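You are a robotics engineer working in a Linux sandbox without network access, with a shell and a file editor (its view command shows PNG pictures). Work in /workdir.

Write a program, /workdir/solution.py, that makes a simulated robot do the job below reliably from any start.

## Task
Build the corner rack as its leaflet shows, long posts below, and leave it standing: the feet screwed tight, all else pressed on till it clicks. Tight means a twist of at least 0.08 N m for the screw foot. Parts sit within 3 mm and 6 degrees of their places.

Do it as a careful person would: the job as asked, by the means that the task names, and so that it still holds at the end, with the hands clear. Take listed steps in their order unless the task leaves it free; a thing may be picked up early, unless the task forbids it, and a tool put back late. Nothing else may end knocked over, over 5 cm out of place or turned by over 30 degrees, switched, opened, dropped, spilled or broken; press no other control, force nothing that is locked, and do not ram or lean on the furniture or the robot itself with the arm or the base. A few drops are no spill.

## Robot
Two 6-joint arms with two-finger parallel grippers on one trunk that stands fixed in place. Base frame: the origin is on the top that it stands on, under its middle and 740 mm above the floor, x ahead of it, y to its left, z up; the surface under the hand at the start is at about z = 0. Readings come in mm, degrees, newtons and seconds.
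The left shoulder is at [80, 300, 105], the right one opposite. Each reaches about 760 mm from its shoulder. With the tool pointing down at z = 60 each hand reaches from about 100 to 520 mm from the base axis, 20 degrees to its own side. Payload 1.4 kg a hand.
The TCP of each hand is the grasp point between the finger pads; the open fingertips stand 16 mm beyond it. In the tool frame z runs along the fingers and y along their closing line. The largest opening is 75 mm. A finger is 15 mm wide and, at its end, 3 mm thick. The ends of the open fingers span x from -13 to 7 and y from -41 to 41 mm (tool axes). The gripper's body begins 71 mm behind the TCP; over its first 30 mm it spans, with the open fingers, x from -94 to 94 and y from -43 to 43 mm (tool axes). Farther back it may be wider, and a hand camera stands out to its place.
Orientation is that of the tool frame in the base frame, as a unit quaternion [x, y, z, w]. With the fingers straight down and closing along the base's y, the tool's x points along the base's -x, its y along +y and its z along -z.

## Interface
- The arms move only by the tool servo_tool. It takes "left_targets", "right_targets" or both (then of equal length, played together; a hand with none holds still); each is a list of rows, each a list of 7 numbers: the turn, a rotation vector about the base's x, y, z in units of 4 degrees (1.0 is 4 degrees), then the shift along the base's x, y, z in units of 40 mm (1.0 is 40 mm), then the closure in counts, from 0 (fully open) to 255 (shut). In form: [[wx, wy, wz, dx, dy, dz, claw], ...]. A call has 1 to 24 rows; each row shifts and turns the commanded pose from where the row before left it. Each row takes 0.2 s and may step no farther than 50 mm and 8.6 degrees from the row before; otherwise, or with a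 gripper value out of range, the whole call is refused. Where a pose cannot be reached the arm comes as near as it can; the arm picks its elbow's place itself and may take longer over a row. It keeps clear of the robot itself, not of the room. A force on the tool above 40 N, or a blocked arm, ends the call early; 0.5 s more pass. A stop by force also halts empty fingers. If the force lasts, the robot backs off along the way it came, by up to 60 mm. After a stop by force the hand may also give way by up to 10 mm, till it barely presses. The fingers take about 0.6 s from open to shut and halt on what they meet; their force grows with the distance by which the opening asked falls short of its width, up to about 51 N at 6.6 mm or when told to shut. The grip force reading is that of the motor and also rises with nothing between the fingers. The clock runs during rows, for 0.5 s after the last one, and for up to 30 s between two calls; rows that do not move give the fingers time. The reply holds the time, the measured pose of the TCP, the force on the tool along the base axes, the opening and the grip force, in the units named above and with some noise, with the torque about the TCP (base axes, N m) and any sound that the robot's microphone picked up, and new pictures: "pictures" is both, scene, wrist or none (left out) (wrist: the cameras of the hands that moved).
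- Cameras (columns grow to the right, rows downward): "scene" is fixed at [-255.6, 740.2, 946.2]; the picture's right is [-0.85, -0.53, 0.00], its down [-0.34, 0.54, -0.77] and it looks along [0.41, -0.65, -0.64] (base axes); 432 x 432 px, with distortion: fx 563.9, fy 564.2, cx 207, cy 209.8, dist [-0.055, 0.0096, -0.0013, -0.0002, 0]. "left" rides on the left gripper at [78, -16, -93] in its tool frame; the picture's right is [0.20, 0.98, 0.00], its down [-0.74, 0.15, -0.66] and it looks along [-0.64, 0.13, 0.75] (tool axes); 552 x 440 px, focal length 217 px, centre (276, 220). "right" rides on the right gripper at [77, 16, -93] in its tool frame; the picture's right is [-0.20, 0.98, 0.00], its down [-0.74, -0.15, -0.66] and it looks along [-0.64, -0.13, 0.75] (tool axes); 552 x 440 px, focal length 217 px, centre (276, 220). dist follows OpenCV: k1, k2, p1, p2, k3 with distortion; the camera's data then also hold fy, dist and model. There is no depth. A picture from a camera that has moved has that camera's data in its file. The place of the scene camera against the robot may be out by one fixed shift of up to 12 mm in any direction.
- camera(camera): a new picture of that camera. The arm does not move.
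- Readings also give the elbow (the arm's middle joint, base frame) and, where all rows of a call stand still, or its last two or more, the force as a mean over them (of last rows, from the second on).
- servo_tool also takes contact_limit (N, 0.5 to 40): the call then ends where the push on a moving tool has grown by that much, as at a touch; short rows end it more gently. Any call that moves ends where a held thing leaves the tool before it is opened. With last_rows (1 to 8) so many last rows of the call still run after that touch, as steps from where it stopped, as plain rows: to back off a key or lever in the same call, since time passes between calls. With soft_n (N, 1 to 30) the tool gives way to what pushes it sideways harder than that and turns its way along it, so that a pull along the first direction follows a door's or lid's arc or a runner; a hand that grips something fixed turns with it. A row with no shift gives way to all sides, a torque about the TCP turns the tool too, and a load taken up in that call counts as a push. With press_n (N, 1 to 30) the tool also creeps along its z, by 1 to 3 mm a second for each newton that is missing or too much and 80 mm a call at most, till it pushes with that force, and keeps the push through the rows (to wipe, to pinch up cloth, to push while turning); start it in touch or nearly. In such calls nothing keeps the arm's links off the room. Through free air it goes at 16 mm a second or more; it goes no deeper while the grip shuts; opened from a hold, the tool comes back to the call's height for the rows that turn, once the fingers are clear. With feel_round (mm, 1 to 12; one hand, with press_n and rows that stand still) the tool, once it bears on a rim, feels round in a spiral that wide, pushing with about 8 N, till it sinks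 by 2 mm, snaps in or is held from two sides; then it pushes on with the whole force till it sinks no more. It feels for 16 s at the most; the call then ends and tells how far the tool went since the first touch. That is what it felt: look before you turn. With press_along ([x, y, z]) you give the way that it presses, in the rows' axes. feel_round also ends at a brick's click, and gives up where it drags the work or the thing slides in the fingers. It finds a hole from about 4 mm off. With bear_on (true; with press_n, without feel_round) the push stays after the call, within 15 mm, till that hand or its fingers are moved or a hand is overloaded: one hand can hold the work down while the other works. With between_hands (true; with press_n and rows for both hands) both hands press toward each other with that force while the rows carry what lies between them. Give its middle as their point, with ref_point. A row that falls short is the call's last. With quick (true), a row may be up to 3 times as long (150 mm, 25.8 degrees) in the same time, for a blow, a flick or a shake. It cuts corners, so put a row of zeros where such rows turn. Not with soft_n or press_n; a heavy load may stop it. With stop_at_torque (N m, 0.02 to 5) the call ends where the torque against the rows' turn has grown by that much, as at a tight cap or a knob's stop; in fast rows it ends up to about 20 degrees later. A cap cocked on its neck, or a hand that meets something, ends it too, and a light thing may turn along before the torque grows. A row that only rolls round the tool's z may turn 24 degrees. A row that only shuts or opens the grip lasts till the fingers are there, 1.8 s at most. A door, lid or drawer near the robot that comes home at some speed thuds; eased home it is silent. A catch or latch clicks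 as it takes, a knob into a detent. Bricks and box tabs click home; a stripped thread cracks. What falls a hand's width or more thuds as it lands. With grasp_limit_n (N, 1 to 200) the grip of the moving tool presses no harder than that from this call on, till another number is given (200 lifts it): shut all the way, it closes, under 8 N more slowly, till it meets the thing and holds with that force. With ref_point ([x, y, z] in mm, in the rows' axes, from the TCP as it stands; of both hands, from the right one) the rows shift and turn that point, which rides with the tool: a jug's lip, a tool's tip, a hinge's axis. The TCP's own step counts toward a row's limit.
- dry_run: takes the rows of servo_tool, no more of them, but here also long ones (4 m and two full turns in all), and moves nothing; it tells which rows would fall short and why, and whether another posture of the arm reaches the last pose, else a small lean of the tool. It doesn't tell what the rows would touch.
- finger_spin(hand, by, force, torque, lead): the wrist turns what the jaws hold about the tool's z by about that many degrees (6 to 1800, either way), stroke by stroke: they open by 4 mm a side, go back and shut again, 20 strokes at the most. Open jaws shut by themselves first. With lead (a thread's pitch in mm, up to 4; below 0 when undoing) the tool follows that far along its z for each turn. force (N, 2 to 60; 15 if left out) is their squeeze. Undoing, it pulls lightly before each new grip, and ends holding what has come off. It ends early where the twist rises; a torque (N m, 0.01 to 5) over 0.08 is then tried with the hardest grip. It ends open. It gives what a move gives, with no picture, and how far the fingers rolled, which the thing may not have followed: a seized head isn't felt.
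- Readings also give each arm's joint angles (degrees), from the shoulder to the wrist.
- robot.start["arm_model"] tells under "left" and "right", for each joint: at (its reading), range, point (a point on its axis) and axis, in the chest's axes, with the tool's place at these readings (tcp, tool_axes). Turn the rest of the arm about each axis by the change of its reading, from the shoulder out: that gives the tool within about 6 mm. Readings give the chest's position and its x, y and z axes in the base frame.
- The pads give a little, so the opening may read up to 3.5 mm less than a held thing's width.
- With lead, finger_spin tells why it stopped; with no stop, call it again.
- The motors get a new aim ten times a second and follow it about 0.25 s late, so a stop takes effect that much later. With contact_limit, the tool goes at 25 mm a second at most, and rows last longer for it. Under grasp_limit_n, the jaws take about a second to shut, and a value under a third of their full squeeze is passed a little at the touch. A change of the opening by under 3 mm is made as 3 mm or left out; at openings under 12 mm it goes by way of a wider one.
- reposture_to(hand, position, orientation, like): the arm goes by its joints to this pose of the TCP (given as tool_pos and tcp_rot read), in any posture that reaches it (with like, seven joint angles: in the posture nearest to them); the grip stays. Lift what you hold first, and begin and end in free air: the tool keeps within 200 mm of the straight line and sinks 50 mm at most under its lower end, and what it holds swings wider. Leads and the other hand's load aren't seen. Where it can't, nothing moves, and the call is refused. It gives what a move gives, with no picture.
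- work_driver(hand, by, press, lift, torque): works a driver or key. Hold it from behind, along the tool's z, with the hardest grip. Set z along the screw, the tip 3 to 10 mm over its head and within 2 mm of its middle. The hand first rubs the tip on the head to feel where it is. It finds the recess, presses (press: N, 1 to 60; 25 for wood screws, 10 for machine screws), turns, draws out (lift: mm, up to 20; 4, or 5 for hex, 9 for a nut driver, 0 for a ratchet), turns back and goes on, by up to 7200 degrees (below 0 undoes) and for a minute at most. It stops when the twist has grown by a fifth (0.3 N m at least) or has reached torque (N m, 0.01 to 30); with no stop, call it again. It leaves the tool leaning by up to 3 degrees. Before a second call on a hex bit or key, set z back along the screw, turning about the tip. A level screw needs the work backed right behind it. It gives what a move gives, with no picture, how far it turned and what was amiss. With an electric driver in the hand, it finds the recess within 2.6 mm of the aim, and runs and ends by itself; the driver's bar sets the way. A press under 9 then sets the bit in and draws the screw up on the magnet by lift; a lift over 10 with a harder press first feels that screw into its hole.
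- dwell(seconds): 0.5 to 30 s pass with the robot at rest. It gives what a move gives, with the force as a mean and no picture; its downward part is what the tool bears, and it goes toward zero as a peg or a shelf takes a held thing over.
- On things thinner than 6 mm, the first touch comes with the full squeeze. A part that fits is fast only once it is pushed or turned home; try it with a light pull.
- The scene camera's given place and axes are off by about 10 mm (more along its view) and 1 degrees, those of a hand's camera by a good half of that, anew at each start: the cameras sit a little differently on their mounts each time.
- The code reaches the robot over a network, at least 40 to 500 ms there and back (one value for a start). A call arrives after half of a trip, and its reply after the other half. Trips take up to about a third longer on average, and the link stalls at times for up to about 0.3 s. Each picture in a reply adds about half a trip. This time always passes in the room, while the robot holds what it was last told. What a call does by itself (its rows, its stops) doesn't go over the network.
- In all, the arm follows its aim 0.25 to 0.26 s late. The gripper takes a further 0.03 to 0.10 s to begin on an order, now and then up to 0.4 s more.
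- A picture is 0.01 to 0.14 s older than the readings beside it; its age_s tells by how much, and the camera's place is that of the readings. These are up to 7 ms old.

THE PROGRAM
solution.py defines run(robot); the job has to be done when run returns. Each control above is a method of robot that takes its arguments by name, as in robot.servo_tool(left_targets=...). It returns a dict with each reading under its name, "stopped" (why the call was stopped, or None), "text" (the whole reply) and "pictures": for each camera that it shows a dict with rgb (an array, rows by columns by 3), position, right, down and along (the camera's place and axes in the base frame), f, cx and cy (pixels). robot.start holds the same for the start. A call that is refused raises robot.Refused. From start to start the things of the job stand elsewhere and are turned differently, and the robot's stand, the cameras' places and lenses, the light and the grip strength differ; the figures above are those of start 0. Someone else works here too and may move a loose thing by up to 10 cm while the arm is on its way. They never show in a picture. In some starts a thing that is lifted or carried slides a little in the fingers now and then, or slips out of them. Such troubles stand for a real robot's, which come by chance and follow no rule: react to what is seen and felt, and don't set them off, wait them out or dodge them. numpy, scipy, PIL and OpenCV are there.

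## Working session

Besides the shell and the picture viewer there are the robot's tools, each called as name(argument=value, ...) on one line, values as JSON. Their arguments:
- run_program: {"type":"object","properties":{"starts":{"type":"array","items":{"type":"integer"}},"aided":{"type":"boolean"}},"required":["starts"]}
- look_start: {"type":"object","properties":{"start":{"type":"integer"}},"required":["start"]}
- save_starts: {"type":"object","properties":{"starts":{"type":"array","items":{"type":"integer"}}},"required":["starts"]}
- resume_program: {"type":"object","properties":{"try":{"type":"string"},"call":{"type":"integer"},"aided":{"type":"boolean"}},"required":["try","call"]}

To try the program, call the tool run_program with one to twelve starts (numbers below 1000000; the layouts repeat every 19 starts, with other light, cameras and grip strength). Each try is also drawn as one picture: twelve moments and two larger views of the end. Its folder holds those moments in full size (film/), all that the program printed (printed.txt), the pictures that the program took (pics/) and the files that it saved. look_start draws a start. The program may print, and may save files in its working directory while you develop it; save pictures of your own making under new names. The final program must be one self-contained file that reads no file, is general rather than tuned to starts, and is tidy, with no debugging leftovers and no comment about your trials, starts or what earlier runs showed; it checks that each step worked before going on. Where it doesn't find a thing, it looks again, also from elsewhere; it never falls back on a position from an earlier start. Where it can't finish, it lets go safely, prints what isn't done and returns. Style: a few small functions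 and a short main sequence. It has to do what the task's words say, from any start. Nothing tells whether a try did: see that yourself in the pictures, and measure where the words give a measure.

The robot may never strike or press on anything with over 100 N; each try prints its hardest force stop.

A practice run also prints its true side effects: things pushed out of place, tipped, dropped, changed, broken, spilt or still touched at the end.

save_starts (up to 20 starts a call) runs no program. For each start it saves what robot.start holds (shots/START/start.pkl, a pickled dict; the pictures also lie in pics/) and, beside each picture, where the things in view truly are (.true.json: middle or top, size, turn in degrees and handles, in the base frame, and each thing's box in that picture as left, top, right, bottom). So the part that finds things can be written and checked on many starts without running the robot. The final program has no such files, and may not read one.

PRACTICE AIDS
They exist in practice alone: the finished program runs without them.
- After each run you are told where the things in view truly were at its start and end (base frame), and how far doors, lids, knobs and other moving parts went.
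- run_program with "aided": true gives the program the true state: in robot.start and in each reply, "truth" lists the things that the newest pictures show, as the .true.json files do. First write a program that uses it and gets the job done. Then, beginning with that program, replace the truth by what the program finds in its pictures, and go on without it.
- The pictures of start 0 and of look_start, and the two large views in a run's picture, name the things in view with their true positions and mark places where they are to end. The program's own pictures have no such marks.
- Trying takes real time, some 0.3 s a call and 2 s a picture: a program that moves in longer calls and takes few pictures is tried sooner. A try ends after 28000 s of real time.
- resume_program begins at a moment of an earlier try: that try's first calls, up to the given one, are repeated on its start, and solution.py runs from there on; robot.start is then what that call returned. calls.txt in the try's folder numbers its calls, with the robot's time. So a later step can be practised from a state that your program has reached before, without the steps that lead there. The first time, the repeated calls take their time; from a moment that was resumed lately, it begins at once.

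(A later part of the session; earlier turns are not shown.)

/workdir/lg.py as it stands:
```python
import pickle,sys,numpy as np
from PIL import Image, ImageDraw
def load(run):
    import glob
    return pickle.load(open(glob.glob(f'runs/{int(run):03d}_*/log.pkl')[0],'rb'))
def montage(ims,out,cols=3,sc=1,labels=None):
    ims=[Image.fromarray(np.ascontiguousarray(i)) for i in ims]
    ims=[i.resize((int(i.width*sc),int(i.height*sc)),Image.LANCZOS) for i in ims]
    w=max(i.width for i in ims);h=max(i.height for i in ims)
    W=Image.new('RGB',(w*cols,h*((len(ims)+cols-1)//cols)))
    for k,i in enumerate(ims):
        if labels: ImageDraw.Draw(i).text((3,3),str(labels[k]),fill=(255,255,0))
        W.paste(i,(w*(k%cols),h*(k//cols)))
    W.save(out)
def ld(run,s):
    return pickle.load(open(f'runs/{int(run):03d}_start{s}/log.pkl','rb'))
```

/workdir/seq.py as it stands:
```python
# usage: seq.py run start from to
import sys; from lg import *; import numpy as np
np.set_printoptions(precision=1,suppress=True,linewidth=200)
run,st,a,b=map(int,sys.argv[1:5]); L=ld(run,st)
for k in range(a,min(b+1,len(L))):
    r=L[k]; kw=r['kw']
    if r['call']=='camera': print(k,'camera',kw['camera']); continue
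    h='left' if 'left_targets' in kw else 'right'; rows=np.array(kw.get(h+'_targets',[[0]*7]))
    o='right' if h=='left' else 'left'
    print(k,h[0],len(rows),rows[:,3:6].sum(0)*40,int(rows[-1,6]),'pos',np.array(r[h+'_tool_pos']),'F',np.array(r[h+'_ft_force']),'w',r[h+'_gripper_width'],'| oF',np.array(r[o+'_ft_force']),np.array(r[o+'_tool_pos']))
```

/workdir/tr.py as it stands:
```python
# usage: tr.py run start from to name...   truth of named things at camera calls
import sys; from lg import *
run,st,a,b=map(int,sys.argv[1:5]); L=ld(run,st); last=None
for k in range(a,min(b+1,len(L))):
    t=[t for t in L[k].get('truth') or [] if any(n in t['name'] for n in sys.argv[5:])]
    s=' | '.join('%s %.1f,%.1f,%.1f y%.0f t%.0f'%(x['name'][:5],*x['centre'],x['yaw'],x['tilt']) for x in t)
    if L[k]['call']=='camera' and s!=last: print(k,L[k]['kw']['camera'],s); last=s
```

```bash
cd /workdir; python3 seq.py 31 12 590 625 | cut -c1-100; grep -n "STEP 7" -A3 runs/031_start12/log.txt | head -3;  python3 seq.py 31 12 1388 1405 | cut -c1-100
```

```text
590 r 6 [0. 0. 0.] 255 pos [ 439.  -283.4  106.9] F [1.  0.4 0.2] w 12.6 | oF [0.4 0.3 0.6] [313.1 3
591 r 5 [-1.  -1.3 27.9] 255 pos [ 438.  -284.3  133.3] F [-1.1  0.4 -1.2] w 12.6 | oF [ 0.8 -0.3  0
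592 camera right
593 r 13 [-109.5  269.5   33.3] 255 pos [326.8 -14.8 171.6] F [-1.  -1.7 -1. ] w 12.6 | oF [-0.6 -0.
594 camera right
595 r 4 [ -4.3  -2.7 -12.9] 255 pos [323.  -17.5 156.7] F [2.1 0.6 0.9] w 12.6 | oF [-0.4 -0.2 -0.1]
596 r 5 [2.6 3.3 1. ] 255 pos [325.3 -15.4 157.6] F [-1.3 -0.6 -2.1] w 12.6 | oF [ 0.2 -0.1 -0.1] [3
597 r 5 [-0.1  0.8  0.1] 255 pos [325.1 -14.7 156.7] F [-1.2 -0.2 -0.8] w 12.6 | oF [-0.3 -0.2  0.1]
598 r 5 [ 0.  0. -0.] 255 pos [325.6 -14.1 157. ] F [-1.8 -0.3 -0.8] w 12.6 | oF [-0.2 -0.1  0.1] [3
599 r 5 [-0.5 -0.6 -0.2] 255 pos [325.2 -15.5 154.9] F [ 0.4 -0.8 -0.9] w 12.6 | oF [-0.9  0.7  0.1]
600 r 5 [-1.1 -0.3 -0.2] 255 pos [324.6 -15.5 156.8] F [-1.2 -2.  -2.2] w 12.6 | oF [-0.9  0.   0.2]
601 r 5 [0.3 0.5 0.1] 255 pos [323.9 -15.9 156.4] F [-1.  -1.2 -1.7] w 12.6 | oF [ 0.1  0.5 -0.5] [3
602 r 5 [0.2 0.1 0.1] 255 pos [323.3 -16.2 155.8] F [-0.5 -0.6 -0.8] w 12.6 | oF [ 0.4 -1.   0. ] [3
603 camera right
604 l 24 [ -38.2 -240.5  -24.8] 199 pos [274.   61.3 171. ] F [ 1.2 -0.1  0.5] w 16.8 | oF [-0.7 -0.
605 camera left
606 l 24 [ 38.2 240.5  24.8] 199 pos [311.5 299.9 195.3] F [-2.9  0.2 -3.4] w 16.8 | oF [-0.9 -1.2 -
607 r 5 [ 2.6  4.1 -9.5] 255 pos [327.2 -10.4 149.7] F [-1.6 -1.8 -1.6] w 12.6 | oF [-1.   0.  -1.6]
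608 r 4 [-1.4 -1.7 -0.4] 255 pos [325.8 -11.7 150.9] F [-1.9 -2.7 -1.7] w 12.6 | oF [-1.3 -0.3 -2.4]
609 r 4 [0.6 0.3 0.1] 255 pos [327.4 -11.4 149.6] F [-1.8 -2.3 -2. ] w 12.6 | oF [-1.7 -0.7 -1. ] [3
610 r 4 [1.1 2.3 0.4] 255 pos [327.1 -11.4 149.5] F [-2.2 -1.2 -1.4] w 12.6 | oF [-1.5 -0.4 -0.6] [3
611 r 4 [-0.   0.8  0.1] 255 pos [327.4  -9.  149.8] F [-0.7  0.3 -0.3] w 12.6 | oF [-1.6 -0.3 -1.6]
612 r 4 [-1.4 -2.9 -0.5] 255 pos [326.  -10.7 149.4] F [-2.1 -2.4 -3.3] w 12.6 | oF [-1.  -1.5 -1.4]
613 r 4 [-1.1 -2.3 -0.4] 255 pos [325.4 -11.2 149.3] F [-1.7 -1.9 -1.1] w 12.6 | oF [-0.8  0.4 -0.9]
614 r 4 [ 0.5 -0.7 -0. ] 255 pos [325.5 -12.3 149.1] F [-1.  -1.1  0.2] w 12.6 | oF [-0.9  0.  -1.6]
615 r 4 [ 0.2  0.2 -3.9] 255 pos [325.  -12.2 148.7] F [-4.7 -5.5 -3. ] w 12.6 | oF [-1.2 -0.1 -1. ]
616 r 4 [2.3 1.8 0.5] 255 pos [325.8 -13.  149.2] F [0.7 1.3 3.8] w 12.6 | oF [-0.5 -1.1 -0.6] [311.
617 r 4 [1.8 3.  0.6] 255 pos [325.  -11.9 149.2] F [-0.9 -0.9  0.5] w 12.6 | oF [-0.4 -0.6 -1.5] [3
618 r 4 [1.1 0.2 0.2] 255 pos [326.7 -12.4 149.1] F [-3.7 -2.7  0.1] w 12.6 | oF [-0.9 -0.2 -0.9] [3
619 r 4 [-0.3  1.2  0.1] 255 pos [327.9  -9.5 149.6] F [-2.1 -1.9 -1.1] w 12.6 | oF [-0.4 -0.6 -0.9]
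620 r 4 [-1.8 -2.2 -0.5] 255 pos [329.1 -10.2 149.4] F [2.6 4.1 4.1] w 12.6 | oF [-1.  -0.6 -1.2] [3
621 r 4 [-2.2 -0.6 -0.3] 255 pos [327.9  -9.1 149.1] F [-1.1 -2.2 -0.5] w 12.6 | oF [-1.3 -0.2 -0.5]
622 r 4 [-0.7 -1.4 -0.3] 255 pos [328.4  -9.6 149.2] F [1.5 1.  2.7] w 12.6 | oF [-0.5 -0.4 -1.8] [3
623 r 3 [-0.8 -0.4 -3.1] 255 pos [327.4  -9.3 148.9] F [-0.2 -0.7  1.9] w 12.6 | oF [-0.7 -0.1 -0.9]
624 r 3 [ 0.   0.1 -3. ] 255 pos [327.4  -9.3 148.7] F [1.5 2.  5.8] w 12.6 | oF [-0.6 -0.3 -0.8] [3
625 r 3 [ 0.   0.1 -3. ] 255 pos [327.   -9.4 148.5] F [1.6 1.4 6.1] w 12.6 | oF [-1.1 -0.6  0.5] [3
208:STEP 7 pink tray call 1387 t 2571.0
209-== pink tray right [177.8 119.5  14.2] 1.8 tilt 44
210-   measure pink tray q0.59 h201 [ 0.3 -0.7 -0.4 -2.5  0.3  0.6] err -2,1,-0
1388 r 3 [0. 0. 0.] 199 pos [ 307.1 -309.6  200.3] F [-0.1  0.5 -0.8] w 16.7 | oF [0.3 0.1 0.3] [314
1389 r 24 [ -52.4  440.3 -119.8] 199 pos [255.8 128.   83.5] F [-0.7 -1.8  0.6] w 16.7 | oF [ 0.2  0
1390 r 3 [-42.6  26.6 -30.9] 199 pos [214.5 154.8  52.5] F [-1.5 -2.4  0.9] w 16.7 | oF [ 1.   0.4 -
1391 camera right
1392 r 5 [-22.5  -0.8 -14. ] 199 pos [189.9 156.3  38.1] F [0.  1.1 0.3] w 16.7 | oF [ 1.1 -0.8  1.4
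1393 r 5 [ 4.1  0.5 -0.5] 199 pos [192.4 156.5  37.2] F [-2.1 -2.4 -0.5] w 16.7 | oF [ 0.9  0.1 -0.6
1394 r 5 [ 0.6 -1.6  0. ] 199 pos [193.1 155.1  38.4] F [1.5 0.4 0.9] w 16.7 | oF [-0.7 -0.8  0.6] [
1395 r 5 [0.4 0.8 0.2] 199 pos [194.1 156.1  36.4] F [1.1 1.3 0.1] w 16.7 | oF [ 0.3 -0.8 -0.2] [314
1396 r 5 [-1.1 -1.1 -0. ] 199 pos [192.6 154.1  38. ] F [-1.5 -1.7 -0.8] w 16.7 | oF [-0.4 -0.1  0. 
1397 r 5 [ 0.2  0.3 -0. ] 199 pos [193.1 154.   36.4] F [-2.  -3.9 -0.8] w 16.7 | oF [ 0.3 -0.6  0.7
1398 r 5 [-0.7 -0.2  0.1] 199 pos [192.5 153.8  37. ] F [-1.6 -3.1 -0.2] w 16.7 | oF [-0.5 -0.4  0.9
1399 r 5 [0.  0.2 0.2] 199 pos [192.2 153.3  36.9] F [-1.2 -2.2 -1.4] w 16.7 | oF [ 0.3 -1.2 -0.7] [
1400 r 4 [-11.3   5.9 -13. ] 199 pos [181.3 159.4  28.1] F [-2. -3.  0.] w 16.7 | oF [ 1.1 -1.  -0.1
1401 r 4 [ 1.7  3.4 -0.2] 199 pos [183.5 164.4  28.3] F [1.1 0.7 1. ] w 16.7 | oF [ 0.6 -0.4  0. ] [
1402 r 4 [-1.  -2.7 -0.8] 199 pos [182.  162.6  28.4] F [-1.4 -3.5  0.8] w 16.7 | oF [ 0.  -0.4  0.5
1403 r 4 [1.3 0.6 0.1] 199 pos [182.1 162.5  28.3] F [-3.3 -4.5  1.7] w 16.7 | oF [-0.5  0.3 -0.5] [
1404 r 4 [ 1.5  1.5 -0.2] 199 pos [182.9 162.9  28.1] F [-1.6 -3.2  1.1] w 16.7 | oF [ 1.  -0.5 -0.2
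1405 r 4 [-0.7 -1.9 -0.2] 199 pos [182.4 162.1  28.2] F [-1.4 -3.9  0. ] w 16.7 | oF [ 1.3  0.1 -0.5
```

```bash
cd /workdir; python3 - <<'E'
from lg import *
L=ld(31,12); ks=[k for k in range(572,650) if L[k]['call']=='camera'][2:7]+[k for k in range(1388,1405) if L[k]['call']=='camera'][:1]
montage([list(L[k]['pictures'].values())[0]['rgb'][::-1,::-1] for k in ks],'m.png',3,0.9,[f"{k} {L[k]['kw']['camera']}" for k in ks])
E
python3 tr.py 31 12 572 700 grey long | cut -c1-200
```

```text
574 right grey  381.0,-99.0,33.0 y137 t2 | long  340.0,-143.0,90.0 y-67 t2 | long  440.0,-284.0,59.0 y-85 t0 | long  445.0,-340.0,59.0 y-85 t0
592 right grey  381.0,-99.0,33.0 y137 t2 | long  340.0,-143.0,90.0 y-67 t2 | long  439.0,-284.0,86.0 y-85 t0 | long  445.0,-340.0,59.0 y-85 t0
594 right grey  381.0,-99.0,33.0 y137 t2 | long  340.0,-143.0,90.0 y-67 t2 | long  331.0,-24.0,123.0 y-31 t2 | long  445.0,-340.0,59.0 y-85 t0
603 right grey  381.0,-99.0,33.0 y137 t2 | long  340.0,-143.0,90.0 y-67 t2 | long  327.0,-25.0,106.0 y-31 t1 | long  445.0,-340.0,59.0 y-85 t0
605 left grey  381.0,-99.0,33.0 y137 t2 | long  340.0,-143.0,90.0 y-67 t2 | long  328.0,-25.0,107.0 y-32 t1 | long  445.0,-340.0,59.0 y-85 t0
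635 right grey  382.0,-98.0,33.0 y137 t2 | long  340.0,-143.0,90.0 y-66 t2 | long  327.0,-25.0,106.0 y-30 t5 | long  445.0,-340.0,59.0 y-85 t0
637 left grey  382.0,-98.0,33.0 y137 t2 | long  340.0,-143.0,90.0 y-66 t2 | long  327.0,-25.0,107.0 y-30 t5 | long  445.0,-340.0,59.0 y-85 t0
667 right grey  385.0,-93.0,33.0 y134 t2 | long  341.0,-135.0,90.0 y-70 t2 | long  330.0,-22.0,109.0 y-30 t3 | long  445.0,-340.0,59.0 y-85 t0
699 right grey  387.0,-89.0,33.0 y131 t2 | long  341.0,-130.0,90.0 y-72 t2 | long  337.0,-15.0,108.0 y-34 t5 | long  445.0,-340.0,59.0 y-85 t0
```

View /workdir/m.png

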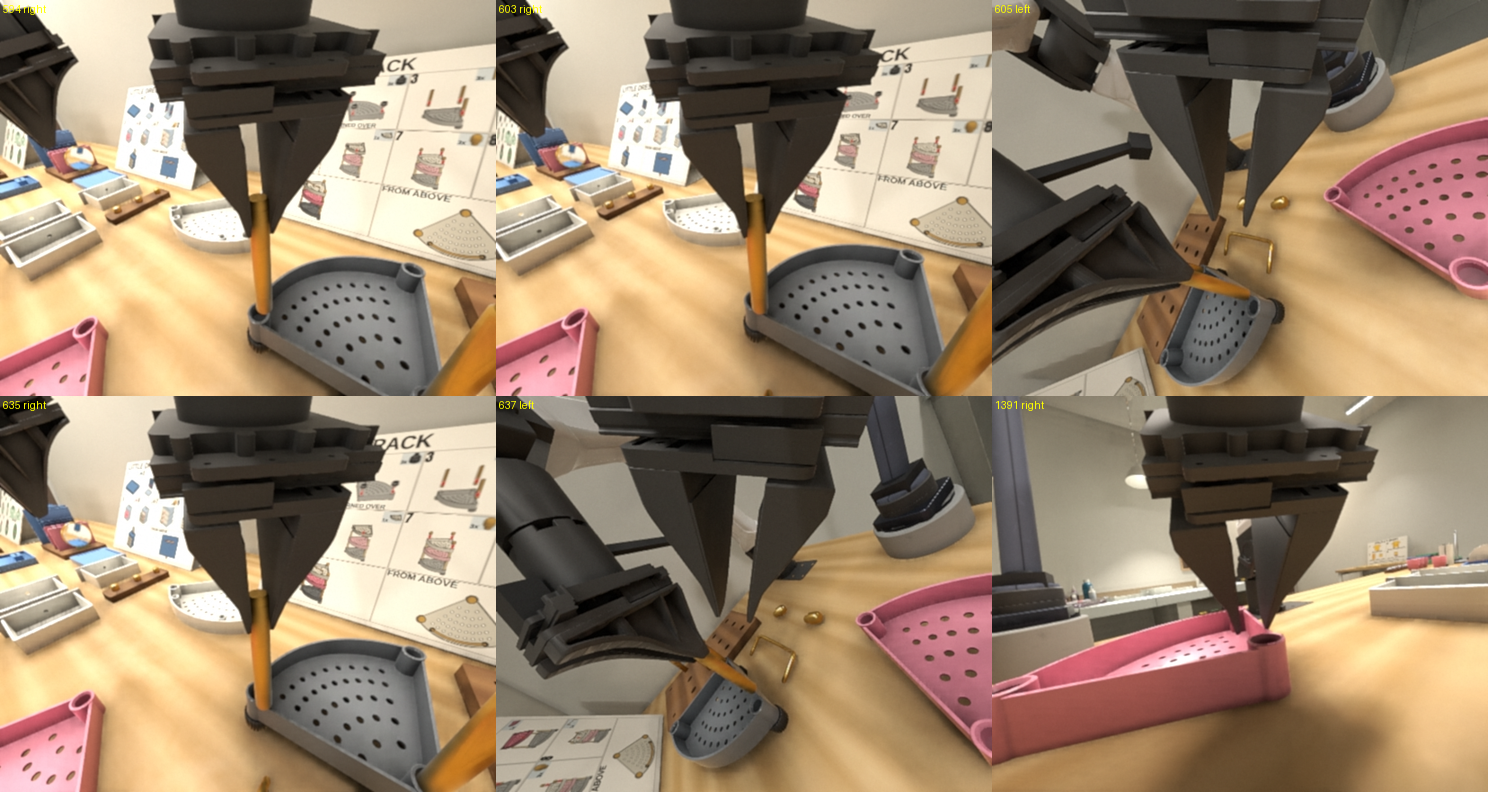

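```bash
cd /workdir; wc -l src/*
```

```text
   139 src/a_geo.py
   205 src/b_shapes.py
   211 src/c_vision.py
   162 src/d_find.py
   116 src/e_calib.py
   165 src/f_arm.py
   268 src/g_plan.py
   235 src/h_skills.py
   106 src/h_stock.py
   140 src/i_feet.py
    43 src/j_flip.py
   229 src/k_rack.py
    77 src/l_main.py
  2096 total
```

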